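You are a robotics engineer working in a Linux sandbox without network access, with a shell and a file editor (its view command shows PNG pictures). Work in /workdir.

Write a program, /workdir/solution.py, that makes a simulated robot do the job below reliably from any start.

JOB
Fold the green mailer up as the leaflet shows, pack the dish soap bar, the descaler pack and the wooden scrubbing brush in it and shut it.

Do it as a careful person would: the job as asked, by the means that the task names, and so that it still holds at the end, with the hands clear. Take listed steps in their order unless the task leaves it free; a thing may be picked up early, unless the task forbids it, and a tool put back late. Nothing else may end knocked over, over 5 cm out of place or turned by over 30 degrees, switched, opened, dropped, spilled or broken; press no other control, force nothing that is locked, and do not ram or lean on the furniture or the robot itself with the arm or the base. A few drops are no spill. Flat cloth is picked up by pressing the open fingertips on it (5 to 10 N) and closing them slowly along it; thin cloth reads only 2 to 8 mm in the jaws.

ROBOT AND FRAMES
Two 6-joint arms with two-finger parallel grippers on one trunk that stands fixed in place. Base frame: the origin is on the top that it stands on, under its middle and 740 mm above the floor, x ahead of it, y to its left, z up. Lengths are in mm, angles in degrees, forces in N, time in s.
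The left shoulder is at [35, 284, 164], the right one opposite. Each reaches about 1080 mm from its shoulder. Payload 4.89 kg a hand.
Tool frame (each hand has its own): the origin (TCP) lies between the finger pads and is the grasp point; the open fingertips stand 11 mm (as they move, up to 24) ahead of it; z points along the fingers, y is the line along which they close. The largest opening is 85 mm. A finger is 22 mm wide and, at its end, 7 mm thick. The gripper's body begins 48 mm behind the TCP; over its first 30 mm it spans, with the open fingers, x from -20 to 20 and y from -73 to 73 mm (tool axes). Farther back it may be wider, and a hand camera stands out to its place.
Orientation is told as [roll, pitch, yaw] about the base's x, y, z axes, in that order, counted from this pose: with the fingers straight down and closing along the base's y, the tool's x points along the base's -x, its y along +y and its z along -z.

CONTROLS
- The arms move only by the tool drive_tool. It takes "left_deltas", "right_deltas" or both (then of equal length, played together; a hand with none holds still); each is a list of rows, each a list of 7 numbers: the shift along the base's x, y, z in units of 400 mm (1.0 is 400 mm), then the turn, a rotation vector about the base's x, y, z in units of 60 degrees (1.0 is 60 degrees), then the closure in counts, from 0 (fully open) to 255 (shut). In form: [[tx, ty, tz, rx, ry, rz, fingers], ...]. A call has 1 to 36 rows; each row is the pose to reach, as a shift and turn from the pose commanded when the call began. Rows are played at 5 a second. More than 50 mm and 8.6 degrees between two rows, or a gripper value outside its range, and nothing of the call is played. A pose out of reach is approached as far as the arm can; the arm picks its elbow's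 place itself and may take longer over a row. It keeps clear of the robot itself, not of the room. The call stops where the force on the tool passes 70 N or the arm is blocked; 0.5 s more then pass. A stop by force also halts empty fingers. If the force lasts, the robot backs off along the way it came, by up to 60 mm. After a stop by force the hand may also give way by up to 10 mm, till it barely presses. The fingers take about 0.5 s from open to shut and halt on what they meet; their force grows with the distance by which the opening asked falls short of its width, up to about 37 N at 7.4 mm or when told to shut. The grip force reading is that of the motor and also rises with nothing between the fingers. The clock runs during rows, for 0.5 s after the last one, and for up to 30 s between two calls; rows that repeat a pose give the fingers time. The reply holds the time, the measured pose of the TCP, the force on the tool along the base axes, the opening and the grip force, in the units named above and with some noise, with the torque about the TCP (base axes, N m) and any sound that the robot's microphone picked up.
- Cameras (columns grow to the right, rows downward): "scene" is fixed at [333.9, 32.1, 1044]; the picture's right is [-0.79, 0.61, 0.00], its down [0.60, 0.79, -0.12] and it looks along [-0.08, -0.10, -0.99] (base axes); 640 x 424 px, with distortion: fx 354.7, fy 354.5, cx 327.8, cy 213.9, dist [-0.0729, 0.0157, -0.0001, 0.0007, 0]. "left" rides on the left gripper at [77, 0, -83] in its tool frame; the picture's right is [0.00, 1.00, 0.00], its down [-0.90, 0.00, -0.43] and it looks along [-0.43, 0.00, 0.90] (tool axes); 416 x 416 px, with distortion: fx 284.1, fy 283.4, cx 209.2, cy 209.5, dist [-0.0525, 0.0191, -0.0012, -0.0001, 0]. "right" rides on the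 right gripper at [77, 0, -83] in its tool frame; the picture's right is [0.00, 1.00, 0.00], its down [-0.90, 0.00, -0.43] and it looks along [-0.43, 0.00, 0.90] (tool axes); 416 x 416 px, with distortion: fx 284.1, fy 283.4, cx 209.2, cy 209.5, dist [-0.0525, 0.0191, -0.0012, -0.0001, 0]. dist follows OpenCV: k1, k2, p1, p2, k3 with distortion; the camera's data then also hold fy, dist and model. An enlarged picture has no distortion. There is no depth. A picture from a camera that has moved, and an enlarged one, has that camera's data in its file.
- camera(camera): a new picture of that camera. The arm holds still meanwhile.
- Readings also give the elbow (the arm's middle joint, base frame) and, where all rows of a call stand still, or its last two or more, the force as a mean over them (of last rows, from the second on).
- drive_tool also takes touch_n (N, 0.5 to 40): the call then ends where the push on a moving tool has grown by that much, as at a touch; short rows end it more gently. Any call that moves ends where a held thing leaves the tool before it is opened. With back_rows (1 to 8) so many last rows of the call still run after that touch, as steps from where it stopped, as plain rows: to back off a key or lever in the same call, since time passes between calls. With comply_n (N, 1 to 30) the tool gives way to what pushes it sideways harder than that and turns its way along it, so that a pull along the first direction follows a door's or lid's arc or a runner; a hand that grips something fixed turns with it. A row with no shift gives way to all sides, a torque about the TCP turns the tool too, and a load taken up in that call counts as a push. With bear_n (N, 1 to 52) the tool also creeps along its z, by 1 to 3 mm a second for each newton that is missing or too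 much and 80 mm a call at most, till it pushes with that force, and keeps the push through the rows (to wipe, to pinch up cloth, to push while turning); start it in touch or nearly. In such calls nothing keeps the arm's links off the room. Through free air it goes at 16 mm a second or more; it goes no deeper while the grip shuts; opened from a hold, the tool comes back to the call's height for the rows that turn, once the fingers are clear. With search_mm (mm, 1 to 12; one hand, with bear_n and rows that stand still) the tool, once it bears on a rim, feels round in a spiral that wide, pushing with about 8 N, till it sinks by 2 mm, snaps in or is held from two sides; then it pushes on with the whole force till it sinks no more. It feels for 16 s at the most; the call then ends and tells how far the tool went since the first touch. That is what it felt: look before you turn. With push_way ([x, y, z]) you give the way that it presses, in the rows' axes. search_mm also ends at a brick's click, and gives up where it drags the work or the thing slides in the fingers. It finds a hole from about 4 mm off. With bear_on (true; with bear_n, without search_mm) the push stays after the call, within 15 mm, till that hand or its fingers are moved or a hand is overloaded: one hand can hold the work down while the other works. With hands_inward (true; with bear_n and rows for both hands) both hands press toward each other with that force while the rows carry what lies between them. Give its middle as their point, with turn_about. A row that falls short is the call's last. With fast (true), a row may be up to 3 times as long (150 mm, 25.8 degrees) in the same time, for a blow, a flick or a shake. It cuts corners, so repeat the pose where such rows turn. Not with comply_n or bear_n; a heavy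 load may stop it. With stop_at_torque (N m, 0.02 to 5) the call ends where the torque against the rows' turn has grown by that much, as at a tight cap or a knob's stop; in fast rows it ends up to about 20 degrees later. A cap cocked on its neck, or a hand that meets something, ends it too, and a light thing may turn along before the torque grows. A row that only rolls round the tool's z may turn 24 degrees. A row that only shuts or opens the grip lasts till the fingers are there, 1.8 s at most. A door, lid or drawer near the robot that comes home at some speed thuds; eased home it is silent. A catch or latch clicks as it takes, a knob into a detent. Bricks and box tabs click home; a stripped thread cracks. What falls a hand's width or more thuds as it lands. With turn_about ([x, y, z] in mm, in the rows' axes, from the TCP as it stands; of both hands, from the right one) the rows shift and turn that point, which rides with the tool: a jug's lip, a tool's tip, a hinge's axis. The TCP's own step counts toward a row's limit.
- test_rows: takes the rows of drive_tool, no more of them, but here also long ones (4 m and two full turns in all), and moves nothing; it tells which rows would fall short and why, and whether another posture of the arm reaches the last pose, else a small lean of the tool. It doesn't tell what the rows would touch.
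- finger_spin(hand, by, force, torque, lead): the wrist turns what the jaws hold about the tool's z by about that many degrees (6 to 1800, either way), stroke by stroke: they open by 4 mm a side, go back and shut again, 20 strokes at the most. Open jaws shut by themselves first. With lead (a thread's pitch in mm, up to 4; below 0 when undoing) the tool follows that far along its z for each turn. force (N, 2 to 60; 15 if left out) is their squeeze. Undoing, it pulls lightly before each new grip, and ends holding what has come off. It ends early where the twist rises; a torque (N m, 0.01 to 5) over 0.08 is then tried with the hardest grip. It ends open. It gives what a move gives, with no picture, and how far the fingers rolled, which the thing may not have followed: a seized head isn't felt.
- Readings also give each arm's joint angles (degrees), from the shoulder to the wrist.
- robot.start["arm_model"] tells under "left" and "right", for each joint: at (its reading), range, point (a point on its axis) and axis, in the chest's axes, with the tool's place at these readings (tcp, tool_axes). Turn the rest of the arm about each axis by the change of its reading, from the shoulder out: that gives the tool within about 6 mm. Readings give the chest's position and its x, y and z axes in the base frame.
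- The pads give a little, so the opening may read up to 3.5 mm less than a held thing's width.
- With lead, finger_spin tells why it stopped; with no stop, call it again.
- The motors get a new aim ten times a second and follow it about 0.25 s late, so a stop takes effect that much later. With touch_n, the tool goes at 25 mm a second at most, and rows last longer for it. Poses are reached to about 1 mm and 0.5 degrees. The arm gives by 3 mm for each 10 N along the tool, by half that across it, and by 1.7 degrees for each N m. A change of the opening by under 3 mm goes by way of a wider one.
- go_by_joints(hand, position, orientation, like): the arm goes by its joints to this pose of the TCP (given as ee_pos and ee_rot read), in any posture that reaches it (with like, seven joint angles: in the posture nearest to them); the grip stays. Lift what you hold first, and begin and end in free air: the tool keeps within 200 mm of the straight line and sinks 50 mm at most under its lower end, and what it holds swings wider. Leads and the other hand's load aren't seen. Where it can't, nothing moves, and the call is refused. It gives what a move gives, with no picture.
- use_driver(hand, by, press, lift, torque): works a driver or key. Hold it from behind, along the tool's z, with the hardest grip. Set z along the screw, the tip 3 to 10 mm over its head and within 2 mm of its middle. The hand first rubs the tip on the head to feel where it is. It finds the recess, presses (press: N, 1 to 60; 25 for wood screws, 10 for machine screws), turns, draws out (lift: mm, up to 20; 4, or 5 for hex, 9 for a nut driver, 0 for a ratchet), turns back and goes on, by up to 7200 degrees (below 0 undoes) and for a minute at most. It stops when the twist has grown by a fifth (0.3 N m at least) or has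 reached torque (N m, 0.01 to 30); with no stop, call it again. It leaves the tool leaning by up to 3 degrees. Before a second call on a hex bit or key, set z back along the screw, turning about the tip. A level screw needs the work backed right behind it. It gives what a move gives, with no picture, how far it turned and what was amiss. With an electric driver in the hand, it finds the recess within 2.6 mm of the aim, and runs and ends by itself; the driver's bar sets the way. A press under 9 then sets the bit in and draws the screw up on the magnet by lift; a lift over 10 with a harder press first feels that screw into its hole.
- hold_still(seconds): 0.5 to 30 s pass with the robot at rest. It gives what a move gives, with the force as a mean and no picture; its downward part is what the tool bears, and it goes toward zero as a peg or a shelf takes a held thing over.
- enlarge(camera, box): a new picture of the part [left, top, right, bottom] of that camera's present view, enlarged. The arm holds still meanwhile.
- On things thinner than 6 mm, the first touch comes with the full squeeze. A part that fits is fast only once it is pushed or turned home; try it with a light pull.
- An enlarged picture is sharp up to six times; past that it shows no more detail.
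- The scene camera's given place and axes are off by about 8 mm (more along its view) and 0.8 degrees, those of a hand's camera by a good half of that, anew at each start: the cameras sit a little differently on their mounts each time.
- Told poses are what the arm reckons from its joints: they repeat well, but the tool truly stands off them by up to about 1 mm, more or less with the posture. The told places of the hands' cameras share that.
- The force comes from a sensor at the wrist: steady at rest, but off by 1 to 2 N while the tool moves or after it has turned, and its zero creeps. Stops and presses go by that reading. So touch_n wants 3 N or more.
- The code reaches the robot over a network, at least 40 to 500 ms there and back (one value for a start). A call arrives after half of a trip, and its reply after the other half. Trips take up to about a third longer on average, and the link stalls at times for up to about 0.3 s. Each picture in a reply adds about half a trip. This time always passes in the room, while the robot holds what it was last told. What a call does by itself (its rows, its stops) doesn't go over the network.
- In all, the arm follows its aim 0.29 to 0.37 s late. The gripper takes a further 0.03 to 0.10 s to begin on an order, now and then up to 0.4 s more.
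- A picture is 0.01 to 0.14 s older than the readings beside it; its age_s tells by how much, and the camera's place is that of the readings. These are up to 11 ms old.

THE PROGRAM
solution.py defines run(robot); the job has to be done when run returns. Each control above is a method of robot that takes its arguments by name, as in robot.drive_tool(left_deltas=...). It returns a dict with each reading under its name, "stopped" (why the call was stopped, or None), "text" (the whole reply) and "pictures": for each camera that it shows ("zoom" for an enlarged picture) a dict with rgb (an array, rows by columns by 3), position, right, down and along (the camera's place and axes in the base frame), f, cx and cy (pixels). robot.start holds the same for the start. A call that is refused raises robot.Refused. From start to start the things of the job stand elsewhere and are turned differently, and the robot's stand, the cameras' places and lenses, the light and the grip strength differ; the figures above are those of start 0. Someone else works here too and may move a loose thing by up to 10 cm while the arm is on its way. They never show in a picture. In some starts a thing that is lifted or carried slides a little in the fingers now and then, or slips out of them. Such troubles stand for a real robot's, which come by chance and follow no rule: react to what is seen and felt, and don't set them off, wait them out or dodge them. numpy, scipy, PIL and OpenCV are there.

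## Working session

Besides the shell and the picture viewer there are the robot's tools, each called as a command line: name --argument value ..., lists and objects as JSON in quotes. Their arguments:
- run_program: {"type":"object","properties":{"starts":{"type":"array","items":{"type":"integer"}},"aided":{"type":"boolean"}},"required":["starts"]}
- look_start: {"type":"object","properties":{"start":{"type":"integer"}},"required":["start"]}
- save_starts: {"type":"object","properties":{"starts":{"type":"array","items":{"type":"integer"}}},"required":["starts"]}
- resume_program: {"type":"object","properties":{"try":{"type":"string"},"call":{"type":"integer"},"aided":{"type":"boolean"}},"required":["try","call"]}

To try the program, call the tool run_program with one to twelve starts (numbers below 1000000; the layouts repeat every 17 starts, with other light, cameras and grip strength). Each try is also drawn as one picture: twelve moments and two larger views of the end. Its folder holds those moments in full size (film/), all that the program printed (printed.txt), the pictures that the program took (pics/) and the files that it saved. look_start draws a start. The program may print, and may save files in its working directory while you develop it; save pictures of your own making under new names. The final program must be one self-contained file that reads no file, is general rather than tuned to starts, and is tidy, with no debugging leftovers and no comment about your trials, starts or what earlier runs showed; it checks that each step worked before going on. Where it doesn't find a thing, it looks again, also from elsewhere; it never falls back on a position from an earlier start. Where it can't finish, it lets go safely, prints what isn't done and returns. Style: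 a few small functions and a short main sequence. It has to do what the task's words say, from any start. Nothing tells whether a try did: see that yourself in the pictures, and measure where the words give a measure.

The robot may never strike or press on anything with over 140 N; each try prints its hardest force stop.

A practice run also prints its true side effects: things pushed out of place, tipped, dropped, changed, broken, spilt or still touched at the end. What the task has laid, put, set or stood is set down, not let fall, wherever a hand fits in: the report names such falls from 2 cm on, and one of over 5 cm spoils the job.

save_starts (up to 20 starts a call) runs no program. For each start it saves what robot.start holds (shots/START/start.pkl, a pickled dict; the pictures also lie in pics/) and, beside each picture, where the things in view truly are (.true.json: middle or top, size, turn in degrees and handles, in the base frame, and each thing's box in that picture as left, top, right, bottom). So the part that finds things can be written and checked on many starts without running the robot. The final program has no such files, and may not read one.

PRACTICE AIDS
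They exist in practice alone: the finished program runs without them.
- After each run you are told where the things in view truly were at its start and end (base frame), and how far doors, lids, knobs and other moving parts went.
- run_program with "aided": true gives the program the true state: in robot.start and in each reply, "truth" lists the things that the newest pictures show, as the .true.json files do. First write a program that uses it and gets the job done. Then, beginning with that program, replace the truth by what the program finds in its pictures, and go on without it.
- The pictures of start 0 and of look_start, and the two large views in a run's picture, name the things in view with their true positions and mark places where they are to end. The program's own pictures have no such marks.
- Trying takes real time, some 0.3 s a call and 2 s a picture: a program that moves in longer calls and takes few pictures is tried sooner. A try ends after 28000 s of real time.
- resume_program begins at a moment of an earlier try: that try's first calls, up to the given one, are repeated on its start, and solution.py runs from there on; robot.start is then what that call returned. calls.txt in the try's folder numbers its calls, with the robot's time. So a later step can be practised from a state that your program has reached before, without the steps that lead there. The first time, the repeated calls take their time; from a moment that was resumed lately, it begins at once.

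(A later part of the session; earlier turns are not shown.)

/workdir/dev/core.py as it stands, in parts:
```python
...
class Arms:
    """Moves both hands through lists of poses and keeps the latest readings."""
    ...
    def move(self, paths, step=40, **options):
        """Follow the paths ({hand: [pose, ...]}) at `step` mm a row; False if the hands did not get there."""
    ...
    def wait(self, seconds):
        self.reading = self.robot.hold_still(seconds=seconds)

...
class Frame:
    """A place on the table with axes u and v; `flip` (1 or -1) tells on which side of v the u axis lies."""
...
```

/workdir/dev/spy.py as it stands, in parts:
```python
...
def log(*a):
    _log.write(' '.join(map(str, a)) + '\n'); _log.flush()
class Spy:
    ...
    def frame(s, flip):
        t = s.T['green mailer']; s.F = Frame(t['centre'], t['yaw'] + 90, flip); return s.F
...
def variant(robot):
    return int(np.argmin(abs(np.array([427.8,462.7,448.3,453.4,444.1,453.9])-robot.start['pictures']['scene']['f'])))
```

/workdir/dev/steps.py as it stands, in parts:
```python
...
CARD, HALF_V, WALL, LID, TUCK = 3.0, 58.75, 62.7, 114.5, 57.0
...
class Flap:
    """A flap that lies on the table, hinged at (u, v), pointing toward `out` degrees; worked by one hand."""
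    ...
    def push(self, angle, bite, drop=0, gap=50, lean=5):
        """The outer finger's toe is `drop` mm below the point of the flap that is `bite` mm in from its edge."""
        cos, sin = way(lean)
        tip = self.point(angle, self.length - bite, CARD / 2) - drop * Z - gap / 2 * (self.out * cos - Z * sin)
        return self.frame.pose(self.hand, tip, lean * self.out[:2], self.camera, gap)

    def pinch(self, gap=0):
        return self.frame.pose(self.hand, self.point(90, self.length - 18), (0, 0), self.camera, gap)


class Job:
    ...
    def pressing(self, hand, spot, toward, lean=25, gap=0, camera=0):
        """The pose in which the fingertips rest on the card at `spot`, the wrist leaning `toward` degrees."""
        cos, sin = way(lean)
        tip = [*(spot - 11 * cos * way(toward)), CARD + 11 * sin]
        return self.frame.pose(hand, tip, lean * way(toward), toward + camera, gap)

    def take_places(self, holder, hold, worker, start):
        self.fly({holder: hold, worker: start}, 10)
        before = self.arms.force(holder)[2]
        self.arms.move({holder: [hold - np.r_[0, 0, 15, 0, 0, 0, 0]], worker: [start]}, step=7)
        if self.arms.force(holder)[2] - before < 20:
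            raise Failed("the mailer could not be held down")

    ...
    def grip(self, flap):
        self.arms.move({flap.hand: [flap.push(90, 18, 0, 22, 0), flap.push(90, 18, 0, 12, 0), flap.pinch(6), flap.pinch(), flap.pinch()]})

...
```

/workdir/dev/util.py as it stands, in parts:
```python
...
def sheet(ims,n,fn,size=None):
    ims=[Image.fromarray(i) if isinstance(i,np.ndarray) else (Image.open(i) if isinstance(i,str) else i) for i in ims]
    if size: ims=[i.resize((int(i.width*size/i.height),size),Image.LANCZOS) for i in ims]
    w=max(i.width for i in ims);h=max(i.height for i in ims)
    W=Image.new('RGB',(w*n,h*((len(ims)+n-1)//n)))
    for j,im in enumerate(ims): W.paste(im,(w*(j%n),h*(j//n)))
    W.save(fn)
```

```bash
cd /workdir/dev && cat > e9.py <<'E'
def run(robot):
    V=variant(robot)
    robot=Spy(robot); A=robot.arms=Arms(robot)
    J=Job(A,robot.frame(1)); robot.J=J; h='right'
    J.frame=Frame((273,-127.7),171.1,1)
    f=Flap(J.frame,h,(30,-HALF_V),-90,WALL,180)
    bite,lean,stepwise=[(8,5,1),(12,5,1),(8,12,0),(8,5,0),(5,5,0),(12,5,0)][V]; log(V,bite,lean)
    up=-7*np.sin(np.radians(lean-5))
    J.take_places('left',J.pressing('left',(30,15),45,30),h,f.push(0,-8,up,50,lean))
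    A.move({h:[f.push(0,bite,up,50,lean)]},step=4)
    P=[f.push(a,min(bite,bite+2.5-a/6),up,50,lean) for a in (2,5,9,14,20,27,34)]
    for p in ([[q] for q in P] if stepwise else [P]): A.move({h:p})
    A.move({h:[f.push(30,-6),f.push(0,-6)]},step=15)
    if V==5:
        A.move({h: [f.push(15, 4, 15), f.push(20, 5, 15), f.push(27, 4, 15)]}, step=6)
        A.move({h: [f.push(a, max(0, 6 - a / 12), 15, 50 - (a - 25) * 0.43, 5 - (a - 25) / 13) for a in range(34, 91, 8)]})
        J.grip(f)
        for d in (4,8,12,16,20): A.move({h:[f.pinch()-np.r_[0,0,d,0,0,0,0]]})
        A.wait(2); A.wait(2)
E
cat core.py steps.py spy.py e9.py > ../solution.py; python mock.py 16 101; python -c "
from util import *
import glob
sheet([sorted(glob.glob('../runs/012_start16/pics/*scene.png'))[2]]+sorted(glob.glob('../runs/012_start16/film/*'))[8:11],2,'a.png',420)"
```

```text
16 t=17 {}
101 t=27 {'run:422': (-1, 'arms'), 'grip:308<run:423': (-3, 'arms'), 'run:424': (-2, 'arms')}
```

View /workdir/dev/a.png

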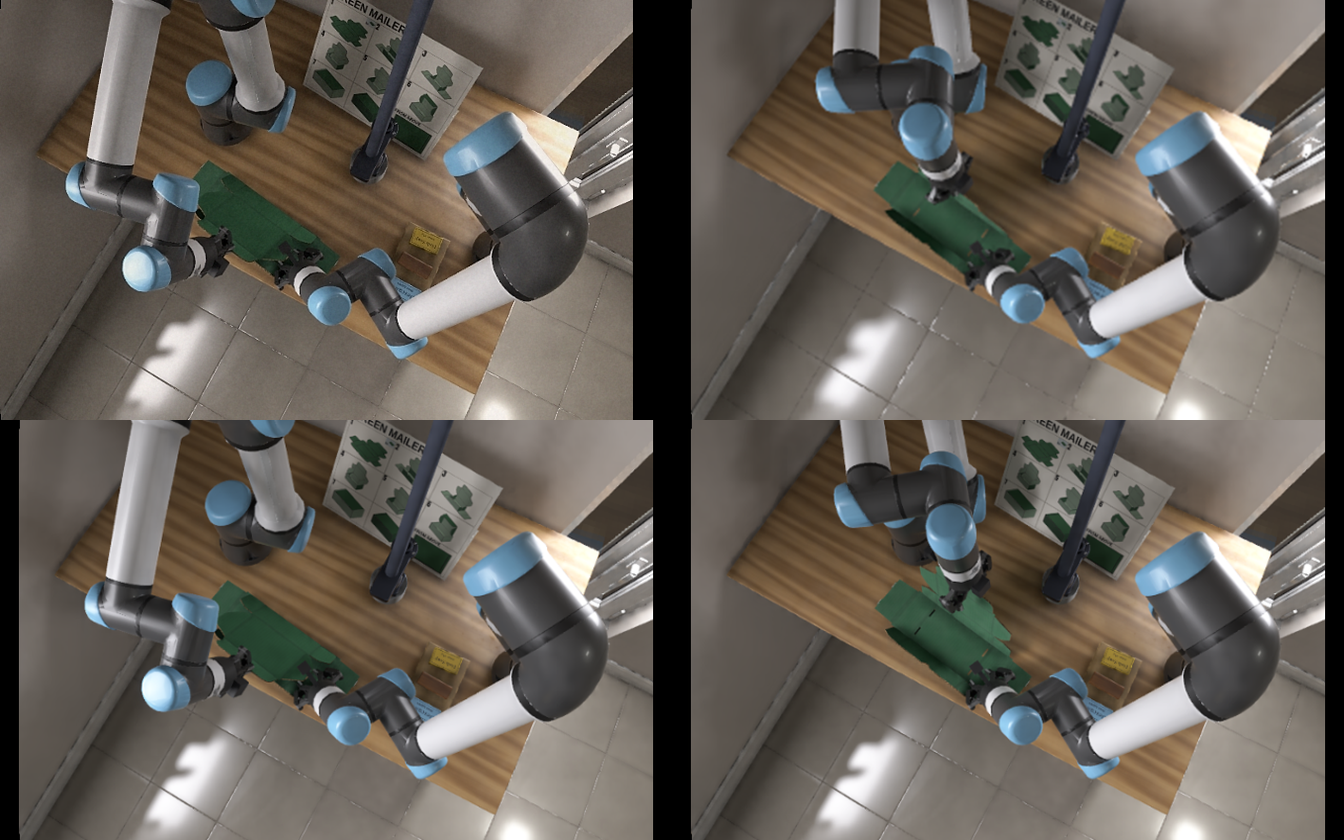

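```bash
cd /workdir/dev && sed -i 's/(30,15),45,30/(30,22),60,30/' e9.py && cat core.py steps.py spy.py e9.py > ../solution.py; python mock.py 101
```

```text
101 t=27 {'run:422': (4, 'arms'), 'grip:308<run:423': (3, 'arms'), 'run:424': (6, 'arms')}
```

run_program --starts '[16,33,50,67,84,101]' --aided true

```text
start 16: the program ran to its end; ended at 19 s after 11 calls; force stops 0; side effects: parcel is still touched; parcel front is still touched; picture: runs/013_start16/film.png
truly, at the start (base frame, mm): green mailer middle [273.0, -128.0, 2.0], turned 81.0 degrees; dish soap bar middle [120.0, 227.0, 18.0], turned -86.0 degrees; green mailer inside top [269.0, -127.0, 3.0], turned 81.0 degrees; descaler pack middle [264.0, 228.0, 18.0], turned -91.0 degrees; wooden scrubbing brush middle [192.0, 227.0, 19.0], turned -92.0 degrees; green mailer right front ear middle [380.0, -22.0, 2.0], turned to -0.0 degrees (shut 90.0, open 0.0); green mailer front wall middle [362.0, -142.0, 2.0], turned to 0.0 degrees (shut 90.0, open 0.0); green mailer right outer wall middle [293.0, 1.0, 2.0], turned to -0.0 degrees (shut 90.0, open 0.0); green mailer right wall top middle [299.0, 35.0, 2.0], turned to 0.0 degrees (shut 90.0, open 0.0); green mailer right inner wall middle [304.0, 69.0, 2.0], turned to 0.0 degrees (shut 90.0, open 0.0); green mailer left front ear middle [342.0, -262.0, 2.0], turned to -0.0 degrees (shut 90.0, open 0.0)
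truly, at the end (base frame, mm): green mailer middle [273.0, -128.0, 2.0], turned 81.0 degrees; dish soap bar middle [120.0, 227.0, 18.0], turned -86.0 degrees; green mailer inside top [269.0, -128.0, 3.0], turned 81.0 degrees; descaler pack middle [264.0, 228.0, 18.0], turned -91.0 degrees; wooden scrubbing brush middle [192.0, 227.0, 19.0], turned -92.0 degrees; green mailer front wall middle [362.0, -142.0, 6.0], turned to 7.4 degrees (shut 90.0, open 0.0); green mailer back wall middle [183.0, -114.0, 2.0], turned to 0.0 degrees (shut 90.0, open 0.0); green mailer right front ear middle [379.0, -22.0, 5.0], turned to 0.0 degrees (shut 90.0, open 0.0); green mailer right outer wall middle [293.0, 0.0, 2.0], turned to 0.0 degrees (shut 90.0, open 0.0); green mailer right back ear middle [204.0, 5.0, 2.0], turned to 0.0 degrees (shut 90.0, open 0.0); green mailer right wall top middle [298.0, 34.0, 2.0], turned to -0.0 degrees (shut 90.0, open 0.0); green mailer left front ear middle [342.0, -262.0, 5.0], turned to 0.0 degrees (shut 90.0, open 0.0); green mailer lid middle [96.0, -101.0, 2.0], turned to -0.0 degrees (shut 90.0, open 0.0); green mailer left back ear middle [166.0, -234.0, 2.0], turned to 0.0 degrees (shut 90.0, open 0.0); green mailer right inner wall middle [304.0, 68.0, 2.0], turned to -0.0 degrees (shut 90.0, open 0.0); green mailer right lid wing middle [112.0, 9.0, 2.0], turned to 0.0 degrees (shut 90.0, open 0.0)
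truly, parts that move: green mailer right front ear turns from 90 (shut) to 0 (open) degrees: -0 at the start, -0 to -0 on the way, 0 at the end; green mailer front wall turns from 90 (shut) to 0 (open) degrees: 0 at the start, 0 to 25.3 on the way, 7.4 at the end; green mailer right outer wall turns from 90 (shut) to 0 (open) degrees: -0 at the start, -0 to -0 on the way, 0 at the end; green mailer right wall top turns from 90 (shut) to 0 (open) degrees: 0 at the start, 0 to 0 on the way, -0 at the end; green mailer right inner wall turns from 90 (shut) to 0 (open) degrees: 0 at the start, 0 to 0 on the way, -0 at the end; green mailer left front ear turns from 90 (shut) to 0 (open) degrees: -0 at the start, -0 to -0 on the way, 0 at the end; green mailer back wall turns from 90 (shut) to 0 (open) degrees: -0 at the start, -0 to -0 on the way, 0 at the end; green mailer right back ear turns from 90 (shut) to 0 (open) degrees: 0 at the start, 0 to 0 on the way, 0 at the end

start 33: the program ran to its end; ended at 19 s after 11 calls; force stops 0; side effects: parcel is still touched; parcel front is still touched; picture: runs/013_start33/film.png
truly, at the start (base frame, mm): green mailer middle [273.0, -128.0, 2.0], turned 81.0 degrees; dish soap bar middle [120.0, 227.0, 18.0], turned -86.0 degrees; green mailer inside top [269.0, -127.0, 3.0], turned 81.0 degrees; descaler pack middle [264.0, 228.0, 18.0], turned -91.0 degrees; wooden scrubbing brush middle [192.0, 227.0, 19.0], turned -92.0 degrees; green mailer front wall middle [362.0, -142.0, 2.0], turned to 0.0 degrees (shut 90.0, open 0.0); green mailer right front ear middle [380.0, -22.0, 2.0], turned to -0.0 degrees (shut 90.0, open 0.0); green mailer left front ear middle [342.0, -262.0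, 2.0], turned to -0.0 degrees (shut 90.0, open 0.0); green mailer right outer wall middle [293.0, 1.0, 2.0], turned to -0.0 degrees (shut 90.0, open 0.0); green mailer right wall top middle [299.0, 35.0, 2.0], turned to 0.0 degrees (shut 90.0, open 0.0); green mailer right inner wall middle [304.0, 69.0, 2.0], turned to 0.0 degrees (shut 90.0, open 0.0); green mailer left outer wall middle [253.0, -256.0, 2.0], turned to -0.0 degrees (shut 90.0, open 0.0)
truly, at the end (base frame, mm): green mailer middle [271.0, -128.0, 2.0], turned 81.0 degrees; dish soap bar middle [120.0, 227.0, 18.0], turned -86.0 degrees; green mailer inside top [267.0, -128.0, 3.0], turned 81.0 degrees; descaler pack middle [264.0, 228.0, 18.0], turned -91.0 degrees; wooden scrubbing brush middle [192.0, 227.0, 19.0], turned -92.0 degrees; green mailer front wall middle [359.0, -142.0, 6.0], turned to 8.6 degrees (shut 90.0, open 0.0); green mailer back wall middle [181.0, -114.0, 2.0], turned to 0.1 degrees (shut 90.0, open 0.0); green mailer right front ear middle [377.0, -22.0, 6.0], turned to 0.0 degrees (shut 90.0, open 0.0); green mailer right outer wall middle [290.0, 0.0, 2.0], turned to 0.8 degrees (shut 90.0, open 0.0); green mailer right back ear middle [201.0, 5.0, 2.0], turned to 0.4 degrees (shut 90.0, open 0.0); green mailer right wall top middle [295.0, 35.0, 2.0], turned to -0.0 degrees (shut 90.0, open 0.0); green mailer left front ear middle [340.0, -261.0, 6.0], turned to -0.0 degrees (shut 90.0, open 0.0); green mailer lid middle [93.0, -101.0, 2.0], turned to -0.1 degrees (shut 90.0, open 0.0); green mailer left outer wall middle [251.0, -257.0, 2.0], turned to 0.1 degrees (shut 90.0, open 0.0); green mailer left back ear middle [164.0, -235.0, 2.0], turned to 0.0 degrees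 (shut 90.0, open 0.0); green mailer right inner wall middle [301.0, 69.0, 3.0], turned to -0.0 degrees (shut 90.0, open 0.0)
truly, parts that move: green mailer front wall turns from 90 (shut) to 0 (open) degrees: 0 at the start, 0 to 31.3 on the way, 8.6 at the end; green mailer right front ear turns from 90 (shut) to 0 (open) degrees: -0 at the start, -0 to -0 on the way, 0 at the end; green mailer left front ear turns from 90 (shut) to 0 (open) degrees: -0 at the start, -0 to -0 on the way, -0 at the end; green mailer right outer wall turns from 90 (shut) to 0 (open) degrees: -0 at the start, -0 to 0.8 on the way, 0.8 at the end; green mailer right wall top turns from 90 (shut) to 0 (open) degrees: 0 at the start, 0 to 0 on the way, -0 at the end; green mailer right inner wall turns from 90 (shut) to 0 (open) degrees: 0 at the start, 0 to 0 on the way, -0 at the end; green mailer left outer wall turns from 90 (shut) to 0 (open) degrees: -0 at the start, -0 to 0.1 on the way, 0.1 at the end; green mailer back wall turns from 90 (shut) to 0 (open) degrees: -0 at the start, -0 to 0.1 on the way, 0.1 at the end

start 50: the program ran to its end; ended at 12 s after 5 calls; force stops 0; side effects: parcel is still touched; parcel front is still touched; picture: runs/013_start50/film.png
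truly, at the start (base frame, mm): green mailer middle [273.0, -128.0, 2.0], turned 81.0 degrees; dish soap bar middle [120.0, 227.0, 18.0], turned -86.0 degrees; green mailer inside top [269.0, -127.0, 3.0], turned 81.0 degrees; descaler pack middle [264.0, 228.0, 18.0], turned -91.0 degrees; wooden scrubbing brush middle [192.0, 227.0, 19.0], turned -92.0 degrees; green mailer right front ear middle [380.0, -22.0, 2.0], turned to -0.0 degrees (shut 90.0, open 0.0); green mailer front wall middle [362.0, -142.0, 2.0], turned to 0.0 degrees (shut 90.0, open 0.0); green mailer left front ear middle [342.0, -261.0, 2.0], turned to -0.0 degrees (shut 90.0, open 0.0); green mailer right outer wall middle [293.0, 1.0, 2.0], turned to -0.0 degrees (shut 90.0, open 0.0); green mailer right wall top middle [299.0, 35.0, 2.0], turned to 0.0 degrees (shut 90.0, open 0.0)
truly, at the end (base frame, mm): green mailer middle [273.0, -128.0, 2.0], turned 81.0 degrees; green mailer inside top [269.0, -128.0, 3.0], turned 81.0 degrees; descaler pack middle [264.0, 228.0, 18.0], turned -91.0 degrees; wooden scrubbing brush middle [192.0, 227.0, 19.0], turned -92.0 degrees; green mailer front wall middle [362.0, -142.0, 7.0], turned to 9.6 degrees (shut 90.0, open 0.0); green mailer back wall middle [183.0, -114.0, 2.0], turned to 0.0 degrees (shut 90.0, open 0.0); green mailer right front ear middle [379.0, -22.0, 7.0], turned to 0.0 degrees (shut 90.0, open 0.0); green mailer right outer wall middle [293.0, 0.0, 2.0], turned to 0.0 degrees (shut 90.0, open 0.0); green mailer right back ear middle [204.0, 5.0, 2.0], turned to 0.0 degrees (shut 90.0, open 0.0); green mailer right wall top middle [298.0, 35.0, 2.0], turned to -0.0 degrees (shut 90.0, open 0.0); green mailer left front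 ear middle [342.0, -262.0, 7.0], turned to -0.0 degrees (shut 90.0, open 0.0); green mailer lid middle [96.0, -101.0, 2.0], turned to -0.0 degrees (shut 90.0, open 0.0); green mailer left outer wall middle [253.0, -257.0, 2.0], turned to 0.0 degrees (shut 90.0, open 0.0); green mailer left back ear middle [166.0, -234.0, 2.0], turned to 0.0 degrees (shut 90.0, open 0.0); green mailer right inner wall middle [304.0, 68.0, 2.0], turned to -0.0 degrees (shut 90.0, open 0.0); green mailer right lid wing middle [112.0, 9.0, 2.0], turned to 0.0 degrees (shut 90.0, open 0.0)
truly, parts that move: green mailer right front ear turns from 90 (shut) to 0 (open) degrees: -0 at the start, -0 to -0 on the way, 0 at the end; green mailer front wall turns from 90 (shut) to 0 (open) degrees: 0 at the start, 0 to 32.6 on the way, 9.6 at the end; green mailer left front ear turns from 90 (shut) to 0 (open) degrees: -0 at the start, -0 to -0 on the way, -0 at the end; green mailer right outer wall turns from 90 (shut) to 0 (open) degrees: -0 at the start, -0 to -0 on the way, 0 at the end; green mailer right wall top turns from 90 (shut) to 0 (open) degrees: 0 at the start, 0 to 0 on the way, -0 at the end; green mailer back wall turns from 90 (shut) to 0 (open) degrees: -0 at the start, -0 to -0 on the way, 0 at the end; green mailer right back ear turns from 90 (shut) to 0 (open) degrees: 0 at the start, 0 to 0 on the way, 0 at the end; green mailer lid turns from 90 (shut) to 0 (open) degrees: -0 at the start, -0 to -0 on the way, -0 at the end

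start 67: the program ran to its end; ended at 11 s after 5 calls; force stops 0; side effects: parcel is still touched; parcel front is still touched; picture: runs/013_start67/film.png
truly, at the start (base frame, mm): green mailer middle [273.0, -128.0, 2.0], turned 81.0 degrees; dish soap bar middle [120.0, 227.0, 18.0], turned -86.0 degrees; green mailer inside top [269.0, -127.0, 3.0], turned 81.0 degrees; descaler pack middle [264.0, 228.0, 18.0], turned -91.0 degrees; wooden scrubbing brush middle [192.0, 227.0, 19.0], turned -92.0 degrees; green mailer front wall middle [362.0, -142.0, 2.0], turned to 0.0 degrees (shut 90.0, open 0.0); green mailer right front ear middle [380.0, -22.0, 2.0], turned to -0.0 degrees (shut 90.0, open 0.0); green mailer left front ear middle [342.0, -261.0, 2.0], turned to -0.0 degrees (shut 90.0, open 0.0); green mailer right outer wall middle [293.0, 1.0, 2.0], turned to -0.0 degrees (shut 90.0, open 0.0); green mailer right wall top middle [299.0, 35.0, 2.0], turned to 0.0 degrees (shut 90.0, open 0.0); green mailer right inner wall middle [304.0, 69.0, 2.0], turned to 0.0 degrees (shut 90.0, open 0.0)
truly, at the end (base frame, mm): green mailer middle [273.0, -128.0, 2.0], turned 81.0 degrees; green mailer inside top [269.0, -127.0, 3.0], turned 81.0 degrees; descaler pack middle [264.0, 228.0, 18.0], turned -91.0 degrees; wooden scrubbing brush middle [192.0, 227.0, 19.0], turned -92.0 degrees; green mailer front wall middle [362.0, -142.0, 6.0], turned to 7.7 degrees (shut 90.0, open 0.0); green mailer back wall middle [183.0, -114.0, 2.0], turned to 0.0 degrees (shut 90.0, open 0.0); green mailer right front ear middle [379.0, -22.0, 6.0], turned to 0.0 degrees (shut 90.0, open 0.0); green mailer right outer wall middle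 [293.0, 0.0, 2.0], turned to 0.0 degrees (shut 90.0, open 0.0); green mailer right back ear middle [203.0, 5.0, 2.0], turned to 0.0 degrees (shut 90.0, open 0.0); green mailer right wall top middle [298.0, 35.0, 2.0], turned to -0.0 degrees (shut 90.0, open 0.0); green mailer left front ear middle [342.0, -262.0, 6.0], turned to -0.0 degrees (shut 90.0, open 0.0); green mailer lid middle [95.0, -100.0, 2.0], turned to -0.0 degrees (shut 90.0, open 0.0); green mailer left outer wall middle [253.0, -257.0, 2.0], turned to 0.0 degrees (shut 90.0, open 0.0); green mailer left back ear middle [166.0, -234.0, 2.0], turned to 0.0 degrees (shut 90.0, open 0.0); green mailer right inner wall middle [304.0, 69.0, 2.0], turned to -0.0 degrees (shut 90.0, open 0.0); green mailer right lid wing middle [112.0, 9.0, 2.0], turned to 0.0 degrees (shut 90.0, open 0.0)
truly, parts that move: green mailer front wall turns from 90 (shut) to 0 (open) degrees: 0 at the start, 0 to 32.3 on the way, 7.7 at the end; green mailer right front ear turns from 90 (shut) to 0 (open) degrees: -0 at the start, -0 to -0 on the way, 0 at the end; green mailer left front ear turns from 90 (shut) to 0 (open) degrees: -0 at the start, -0 to -0 on the way, -0 at the end; green mailer right outer wall turns from 90 (shut) to 0 (open) degrees: -0 at the start, -0 to -0 on the way, 0 at the end; green mailer right wall top turns from 90 (shut) to 0 (open) degrees: 0 at the start, 0 to 0 on the way, -0 at the end; green mailer right inner wall turns from 90 (shut) to 0 (open) degrees: 0 at the start, 0 to 0 on the way, -0 at the end; green mailer back wall turns from 90 (shut) to 0 (open) degrees: -0 at the start, -0 to -0 on the way, 0 at the end; green mailer right back ear turns from 90 (shut) to 0 (open) degrees: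 0 at the start, 0 to 0 on the way, 0 at the end

start 84: the program ran to its end; ended at 11 s after 5 calls; force stops 0; side effects: parcel is still touched; picture: runs/013_start84/film.png
truly, at the start (base frame, mm): green mailer middle [273.0, -128.0, 2.0], turned 81.0 degrees; dish soap bar middle [120.0, 227.0, 18.0], turned -86.0 degrees; green mailer inside top [269.0, -127.0, 3.0], turned 81.0 degrees; descaler pack middle [264.0, 228.0, 18.0], turned -91.0 degrees; wooden scrubbing brush middle [192.0, 227.0, 19.0], turned -92.0 degrees; green mailer right front ear middle [380.0, -22.0, 2.0], turned to -0.0 degrees (shut 90.0, open 0.0); green mailer front wall middle [362.0, -142.0, 2.0], turned to 0.0 degrees (shut 90.0, open 0.0); green mailer right outer wall middle [293.0, 1.0, 2.0], turned to -0.0 degrees (shut 90.0, open 0.0); green mailer right wall top middle [299.0, 35.0, 2.0], turned to 0.0 degrees (shut 90.0, open 0.0); green mailer right inner wall middle [304.0, 69.0, 2.0], turned to 0.0 degrees (shut 90.0, open 0.0); green mailer left front ear middle [342.0, -261.0, 2.0], turned to -0.0 degrees (shut 90.0, open 0.0)
truly, at the end (base frame, mm): green mailer middle [273.0, -128.0, 2.0], turned 81.0 degrees; green mailer inside top [269.0, -128.0, 3.0], turned 81.0 degrees; descaler pack middle [264.0, 228.0, 18.0], turned -91.0 degrees; wooden scrubbing brush middle [192.0, 227.0, 19.0], turned -92.0 degrees; green mailer front wall middle [362.0, -142.0, 4.0], turned to 5.3 degrees (shut 90.0, open 0.0); green mailer back wall middle [184.0, -114.0, 2.0], turned to 0.0 degrees (shut 90.0, open 0.0); green mailer right front ear middle [380.0, -22.0, 4.0], turned to 0.0 degrees (shut 90.0, open 0.0); green mailer right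 outer wall middle [293.0, 0.0, 2.0], turned to 0.0 degrees (shut 90.0, open 0.0); green mailer right back ear middle [204.0, 5.0, 2.0], turned to 0.0 degrees (shut 90.0, open 0.0); green mailer right wall top middle [299.0, 35.0, 2.0], turned to -0.0 degrees (shut 90.0, open 0.0); green mailer left front ear middle [342.0, -262.0, 4.0], turned to 0.0 degrees (shut 90.0, open 0.0); green mailer lid middle [96.0, -100.0, 2.0], turned to -0.0 degrees (shut 90.0, open 0.0); green mailer left outer wall middle [253.0, -257.0, 2.0], turned to 0.0 degrees (shut 90.0, open 0.0); green mailer left back ear middle [166.0, -234.0, 2.0], turned to 0.0 degrees (shut 90.0, open 0.0); green mailer right inner wall middle [304.0, 69.0, 2.0], turned to -0.0 degrees (shut 90.0, open 0.0); green mailer right lid wing middle [112.0, 9.0, 2.0], turned to 0.0 degrees (shut 90.0, open 0.0)
truly, parts that move: green mailer right front ear turns from 90 (shut) to 0 (open) degrees: -0 at the start, -0 to -0 on the way, 0 at the end; green mailer front wall turns from 90 (shut) to 0 (open) degrees: 0 at the start, 0 to 5.3 on the way, 5.3 at the end; green mailer right outer wall turns from 90 (shut) to 0 (open) degrees: -0 at the start, -0 to -0 on the way, 0 at the end; green mailer right wall top turns from 90 (shut) to 0 (open) degrees: 0 at the start, 0 to 0 on the way, -0 at the end; green mailer right inner wall turns from 90 (shut) to 0 (open) degrees: 0 at the start, 0 to 0 on the way, -0 at the end; green mailer left front ear turns from 90 (shut) to 0 (open) degrees: -0 at the start, -0 to -0 on the way, 0 at the end; green mailer back wall turns from 90 (shut) to 0 (open) degrees: -0 at the start, -0 to -0 on the way, 0 at the end; green mailer right back ear turns from 90 (shut)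 to 0 (open) degrees: 0 at the start, 0 to 0 on the way, 0 at the end

start 101: the program ran to its end; ended at 30 s after 15 calls; force stops 1, the hardest at 70 N; side effects: parcel is still touched; picture: runs/013_start101/film.png
truly, at the start (base frame, mm): green mailer middle [273.0, -128.0, 2.0], turned 81.0 degrees; dish soap bar middle [120.0, 227.0, 18.0], turned -86.0 degrees; green mailer inside top [269.0, -127.0, 3.0], turned 81.0 degrees; descaler pack middle [264.0, 228.0, 18.0], turned -91.0 degrees; wooden scrubbing brush middle [192.0, 227.0, 19.0], turned -92.0 degrees; green mailer front wall middle [362.0, -142.0, 2.0], turned to 0.0 degrees (shut 90.0, open 0.0); green mailer right front ear middle [380.0, -22.0, 2.0], turned to -0.0 degrees (shut 90.0, open 0.0); green mailer left front ear middle [342.0, -262.0, 2.0], turned to -0.0 degrees (shut 90.0, open 0.0); green mailer right outer wall middle [293.0, 1.0, 2.0], turned to -0.0 degrees (shut 90.0, open 0.0); green mailer right wall top middle [299.0, 35.0, 2.0], turned to 0.0 degrees (shut 90.0, open 0.0); bread board middle [192.0, 227.0, 5.0], turned -89.0 degrees; green mailer left outer wall middle [253.0, -256.0, 2.0], turned to -0.0 degrees (shut 90.0, open 0.0); green mailer right inner wall middle [304.0, 69.0, 2.0], turned to 0.0 degrees (shut 90.0, open 0.0); green mailer left wall top middle [247.0, -291.0, 2.0], turned to 0.0 degrees (shut 90.0, open 0.0)
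truly, at the end (base frame, mm): green mailer middle [264.0, -128.0, 2.0], turned 81.0 degrees; dish soap bar middle [120.0, 227.0, 18.0], turned -86.0 degrees; green mailer inside top [260.0, -127.0, 3.0], turned 81.0 degrees; descaler pack middle [264.0, 228.0, 18.0], turned -91.0 degrees; wooden scrubbing brush middle [192.0, 227.0, 19.0], turned -92.0 degrees; green mailer front wall middle [353.0, -141.0, 2.0], turned to 0.1 degrees (shut 90.0, open 0.0); green mailer back wall middle [174.0, -114.0, 2.0], turned to 0.0 degrees (shut 90.0, open 0.0); green mailer right outer wall middle [284.0, 1.0, 2.0], turned to 0.1 degrees (shut 90.0, open 0.0); green mailer right front ear middle [370.0, -21.0, 2.0], turned to 0.0 degrees (shut 90.0, open 0.0); green mailer right back ear middle [194.0, 6.0, 2.0], turned to 0.3 degrees (shut 90.0, open 0.0); green mailer right wall top middle [289.0, 35.0, 2.0], turned to -0.0 degrees (shut 90.0, open 0.0); green mailer left front ear middle [333.0, -261.0, 2.0], turned to 0.0 degrees (shut 90.0, open 0.0); green mailer left outer wall middle [244.0, -256.0, 2.0], turned to 0.1 degrees (shut 90.0, open 0.0); green mailer lid middle [86.0, -100.0, 2.0], turned to -0.0 degrees (shut 90.0, open 0.0); green mailer right inner wall middle [294.0, 69.0, 2.0], turned to -0.0 degrees (shut 90.0, open 0.0); green mailer right lid wing middle [103.0, 9.0, 2.0], turned to 0.1 degrees (shut 90.0, open 0.0)
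truly, parts that move: green mailer front wall turns from 90 (shut) to 0 (open) degrees: 0 at the start, 0 to 5.7 on the way, 0.1 at the end; green mailer right front ear turns from 90 (shut) to 0 (open) degrees: -0 at the start, -0 to -0 on the way, 0 at the end; green mailer left front ear turns from 90 (shut) to 0 (open) degrees: -0 at the start, -0 to -0 on the way, 0 at the end; green mailer right outer wall turns from 90 (shut) to 0 (open) degrees: -0 at the start, -0 to 0.2 on the way, 0.1 at the end; green mailer right wall top turns from 90 (shut) to 0 (open) degrees: 0 at the start, 0 to 0 on the way, -0 at the end; green mailer left outer wall turns from 90 (shut) to 0 (open) degrees: -0 at the start, -0 to 0.3 on the way, 0.1 at the end; green mailer right inner wall turns from 90 (shut) to 0 (open) degrees: 0 at the start, 0 to 0 on the way, -0 at the end; green mailer left wall top turns from 90 (shut) to 0 (open) degrees: 0 at the start, 0 to 0 on the way, 0 at the end
```

```bash
cd /workdir && for d in runs/013_*; do echo $d; grep -v "^#1 " $d/log.txt | cut -c1-200; done
```

```text
runs/013_start101
5 12 5
#2 t7 take_places L e[-0.1 0.4 14.2] g0.0 F[ 6.6 2.6 32.6] R e[-0.1 -0.2 0.5] g50.5 F[ 1.3 -0.6 1.5] | box[273,-128,2],81,0
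#3 t9 L F[1.2 1.7 2. ] R e[ 0.9 -7.6 2.8] g50.5 F[ 0.6 -0.9 0.9] | box[267,-128,2],81,0 ['stopped in row 5 (left hand): the force on the tool passed its limit at 70 N (the readings are from after the 
#4 t11 L F[1.2 0.2 1.8] R e[ 0.1 0.2 -0.2] g50.5 F[ 1.4 -1.6 0.1] | box[267,-128,2],81,0
#5 t13 L F[1. 0.3 1.6] R e[-0.8 0.4 0.3] g50.5 F[-0.6 -0.2 4.6] | box[267,-128,2],81,0
#6 t14 L F[1.3 1.2 3.4] R e[-0.3 -0.3 -0.8] g50.8 F[ 1.4 -3.7 -0.4] | box[264,-127,3],81,1 FW6
#7 t17 L F[1.2 1.1 1.9] R e[-0.1 -0.1 -0.3] g22.0 F[ 1.6 -1.1 1.6] | box[264,-128,2],81,0
#8 t19 grip L F[1. 1.1 2. ] R e[ 0.1 -0.1 -0.2] g0.0 F[ 1.3 -1.1 1.2] | box[264,-128,2],81,0
#9 t20 L F[1.1 0.9 2.2] R e[ 0.2 0. -0.5] g0.0 F[ 0.9 -1. 1.2] | box[264,-128,2],81,0
#10 t21 L F[1.2 0.9 1.9] R e[ 0.2 0.1 -0.7] g0.0 F[ 1.2 -0.9 1. ] | box[264,-128,2],81,0
#11 t22 L F[1. 0.7 2.1] R e[ 0.1 -0.1 -0.4] g0.0 F[ 0.6 -0.7 1.7] | box[264,-128,2],81,0
#12 t23 L F[1.2 0.8 2. ] R e[ 0.1 -0.1 -0.9] g0.0 F[ 1.3 -1.3 1.5] | box[264,-128,2],81,0
#13 t24 L F[1.3 0.8 1.9] R e[-0.1 0.1 -0.8] g0.0 F[ 1.3 -1. 0.9] | box[264,-128,2],81,0
#14 t27 L F[0.8 0.7 2. ] R F[ 1.2 -0.6 1.3] | box[264,-128,2],81,0
#15 t30 L F[1.3 0.8 2.1] R F[ 1.3 -0.8 1.2] | box[264,-128,2],81,0
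runs/013_start16
0 8 5
#2 t7 take_places L e[ 0.1 -0.1 14.1] g0.0 F[ 5.8 0.4 32.9] R e[-0.4 -0.5 0.1] g49.9 F[-0.4 -4.1 2.1] | box[273,-128,2],81,0
#3 t8 L F[ 5.5 0.3 33.5] R e[ 0.3 -5.7 1.5] g53.0 F[ -1. -21. 0.1] | box[273,-128,2],81,0 FW2
#4 t10 L F[ 6.1 0.8 33.4] R e[ 0.7 -5.2 1.8] g53.0 F[ -1.1 -21.4 -0.1] | box[273,-128,2],81,0 FW4
#5 t12 L F[ 5.7 0.7 33.7] R e[ 0.2 -5.2 1.6] g53.0 F[ -1. -20.8 0.1] | box[273,-128,2],81,0 FW6
#6 t13 L F[ 5.6 0.9 33.8] R e[ 0.3 -4.9 1.6] g53.0 F[ -0.9 -20.3 -0.3] | box[273,-128,2],81,0 FW10
#7 t14 L F[ 5.8 0.9 33.9] R e[ 0.6 -4.7 1.8] g52.6 F[ -1.1 -19.2 -0.9] | box[273,-128,2],81,0 FW14
#8 t15 L F[ 5.5 1. 33.7] R e[ 0.4 -4. 1.5] g52.6 F[ 0.1 -18.2 0.1] | box[273,-128,2],81,0 FW19
#9 t16 L F[ 5.1 0.9 33.6] R e[ 0.6 -3.1 0.9] g51.9 F[ -0.9 -14.5 -0.3] | box[273,-128,2],81,0 FW25
#10 t18 L F[ 5.3 1.2 33.8] R e[-0.3 1.2 -0.1] g50.3 F[-0.4 -5. 0.1] | box[273,-128,2],81,0 FW8
#11 t19 L F[ 5.3 1.3 33.7] R e[-0.2 0. 0.2] g50.3 F[ 0.1 -4. 1.2] | box[273,-128,2],81,0 FW7
runs/013_start33
1 12 5
#2 t7 take_places L e[ 0. 0.2 14.5] g0.0 F[ 4.3 4.1 37.9] R e[-0. 0.3 0.2] g50.2 F[-0.6 -1.7 1.6] | box[273,-128,2],81,0
#3 t10 L F[ 3.3 9. 38. ] R e[ 0.8 -7. 3.1] g53.2 F[ -1.7 -25.6 -0.1] | box[271,-128,2],81,0 FW3
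#4 t11 L F[ 3.3 9.2 37.8] R e[ 0.6 -7. 2.6] g52.8 F[ -0.7 -23.9 -0.2] | box[271,-128,2],81,0 FW5
#5 t12 L F[ 3.2 9.2 37.9] R e[ 0.7 -6.8 2.2] g52.8 F[ -1.1 -22.7 0.1] | box[271,-128,2],81,0 FW7
#6 t13 L F[ 3.3 9.2 37.8] R e[ 0.7 -6.5 2.4] g52.8 F[ -1.4 -21.4 0.1] | box[271,-128,2],81,0 FW10
#7 t14 L F[ 3.2 9.5 37.8] R e[ 0.6 -6.1 2.5] g52.8 F[ -1.2 -21.8 0.3] | box[271,-128,2],81,0 FW14
#8 t15 L F[ 3.4 9.4 38. ] R e[ 0.7 -5.5 2.6] g52.4 F[ -1.5 -18.4 0.5] | box[271,-128,2],81,0 FW19
#9 t16 L F[ 2.9 10. 38.2] R e[ 0.7 -4.4 2.7] g52.1 F[ -0.9 -15.8 1.2] | box[271,-128,2],81,0 FW25
#10 t17 L F[ 3. 9.8 38.1] R e[ 0.7 -3.6 2.2] g52.1 F[ -0.6 -14.7 1.9] | box[271,-128,2],81,0 FW31
#11 t19 L F[ 2.9 9.4 37.6] R e[-0.2 0.6 0.8] g50.5 F[ 0.1 -0.7 1.9] | box[271,-128,2],81,0 FW9
runs/013_start50
2 8 12
#2 t7 take_places L e[-0.4 -0.1 14.4] g0.0 F[-0.4 1.1 34. ] R e[0.3 0. 0.1] g50.0 F[ 1.9 -5. 0.7] | box[273,-128,2],81,0
#3 t8 L F[ 1.9 1.8 36.1] R e[-0. -6.2 1.8] g52.0 F[ 0.5 -21.8 -1.5] | box[273,-128,2],81,0 FW2
#4 t11 L F[ 1.5 2.9 35.9] R e[-0.1 -2.3 0.9] g51.2 F[ 1. -13.1 -1.2] | box[273,-128,2],81,0 FW33
#5 t12 L F[ 1.4 3.1 35.9] R e[-0.4 0.3 0.9] g50.4 F[ 1.9 -3.9 1.7] | box[273,-128,2],81,0 FW10
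runs/013_start67
3 8 5
#2 t6 take_places L e[ 0.1 0.5 13.7] g0.0 F[ 4.8 4. 33.1] R e[-0.4 0.1 0.1] g49.7 F[-0.8 0.1 0.7] | box[273,-128,2],81,0
#3 t8 L F[ 4.5 4.9 33.3] R e[ 0.2 -5.9 2.1] g52.0 F[ -1.6 -17.6 0.1] | box[273,-128,2],81,0 FW2
#4 t10 L F[ 4.1 5.3 33.1] R e[ 0.2 -2.4 1. ] g50.8 F[-0.5 -8.4 0.5] | box[273,-128,2],81,0 FW32
#5 t11 L F[ 3.8 5.5 33.1] R e[-0.5 0.6 0.4] g50.1 F[-1.9 0.8 2.1] | box[273,-128,2],81,0 FW8
runs/013_start84
4 5 5
#2 t6 take_places L e[-0.2 0.1 14. ] g0.0 F[ 5.2 2.9 33.8] R e[ 0.1 -0.1 0.4] g49.9 F[-3.4 -2.5 2.3] | box[273,-128,2],81,0
#3 t8 L F[ 5.1 2.4 33.6] R e[ 0.6 -4. 1.5] g51.9 F[ -4.1 -14.6 0.3] | box[273,-128,2],81,0
#4 t10 L F[ 4.8 2.6 33.7] R e[0.4 0.1 0.1] g50.4 F[-3.5 -2.1 0.6] | box[273,-128,2],81,0 FW5
#5 t11 L F[ 4.8 2.9 34. ] R e[-0.2 -0.1 0.6] g49.9 F[-3.6 -2.6 1.8] | box[273,-128,2],81,0 FW5
```

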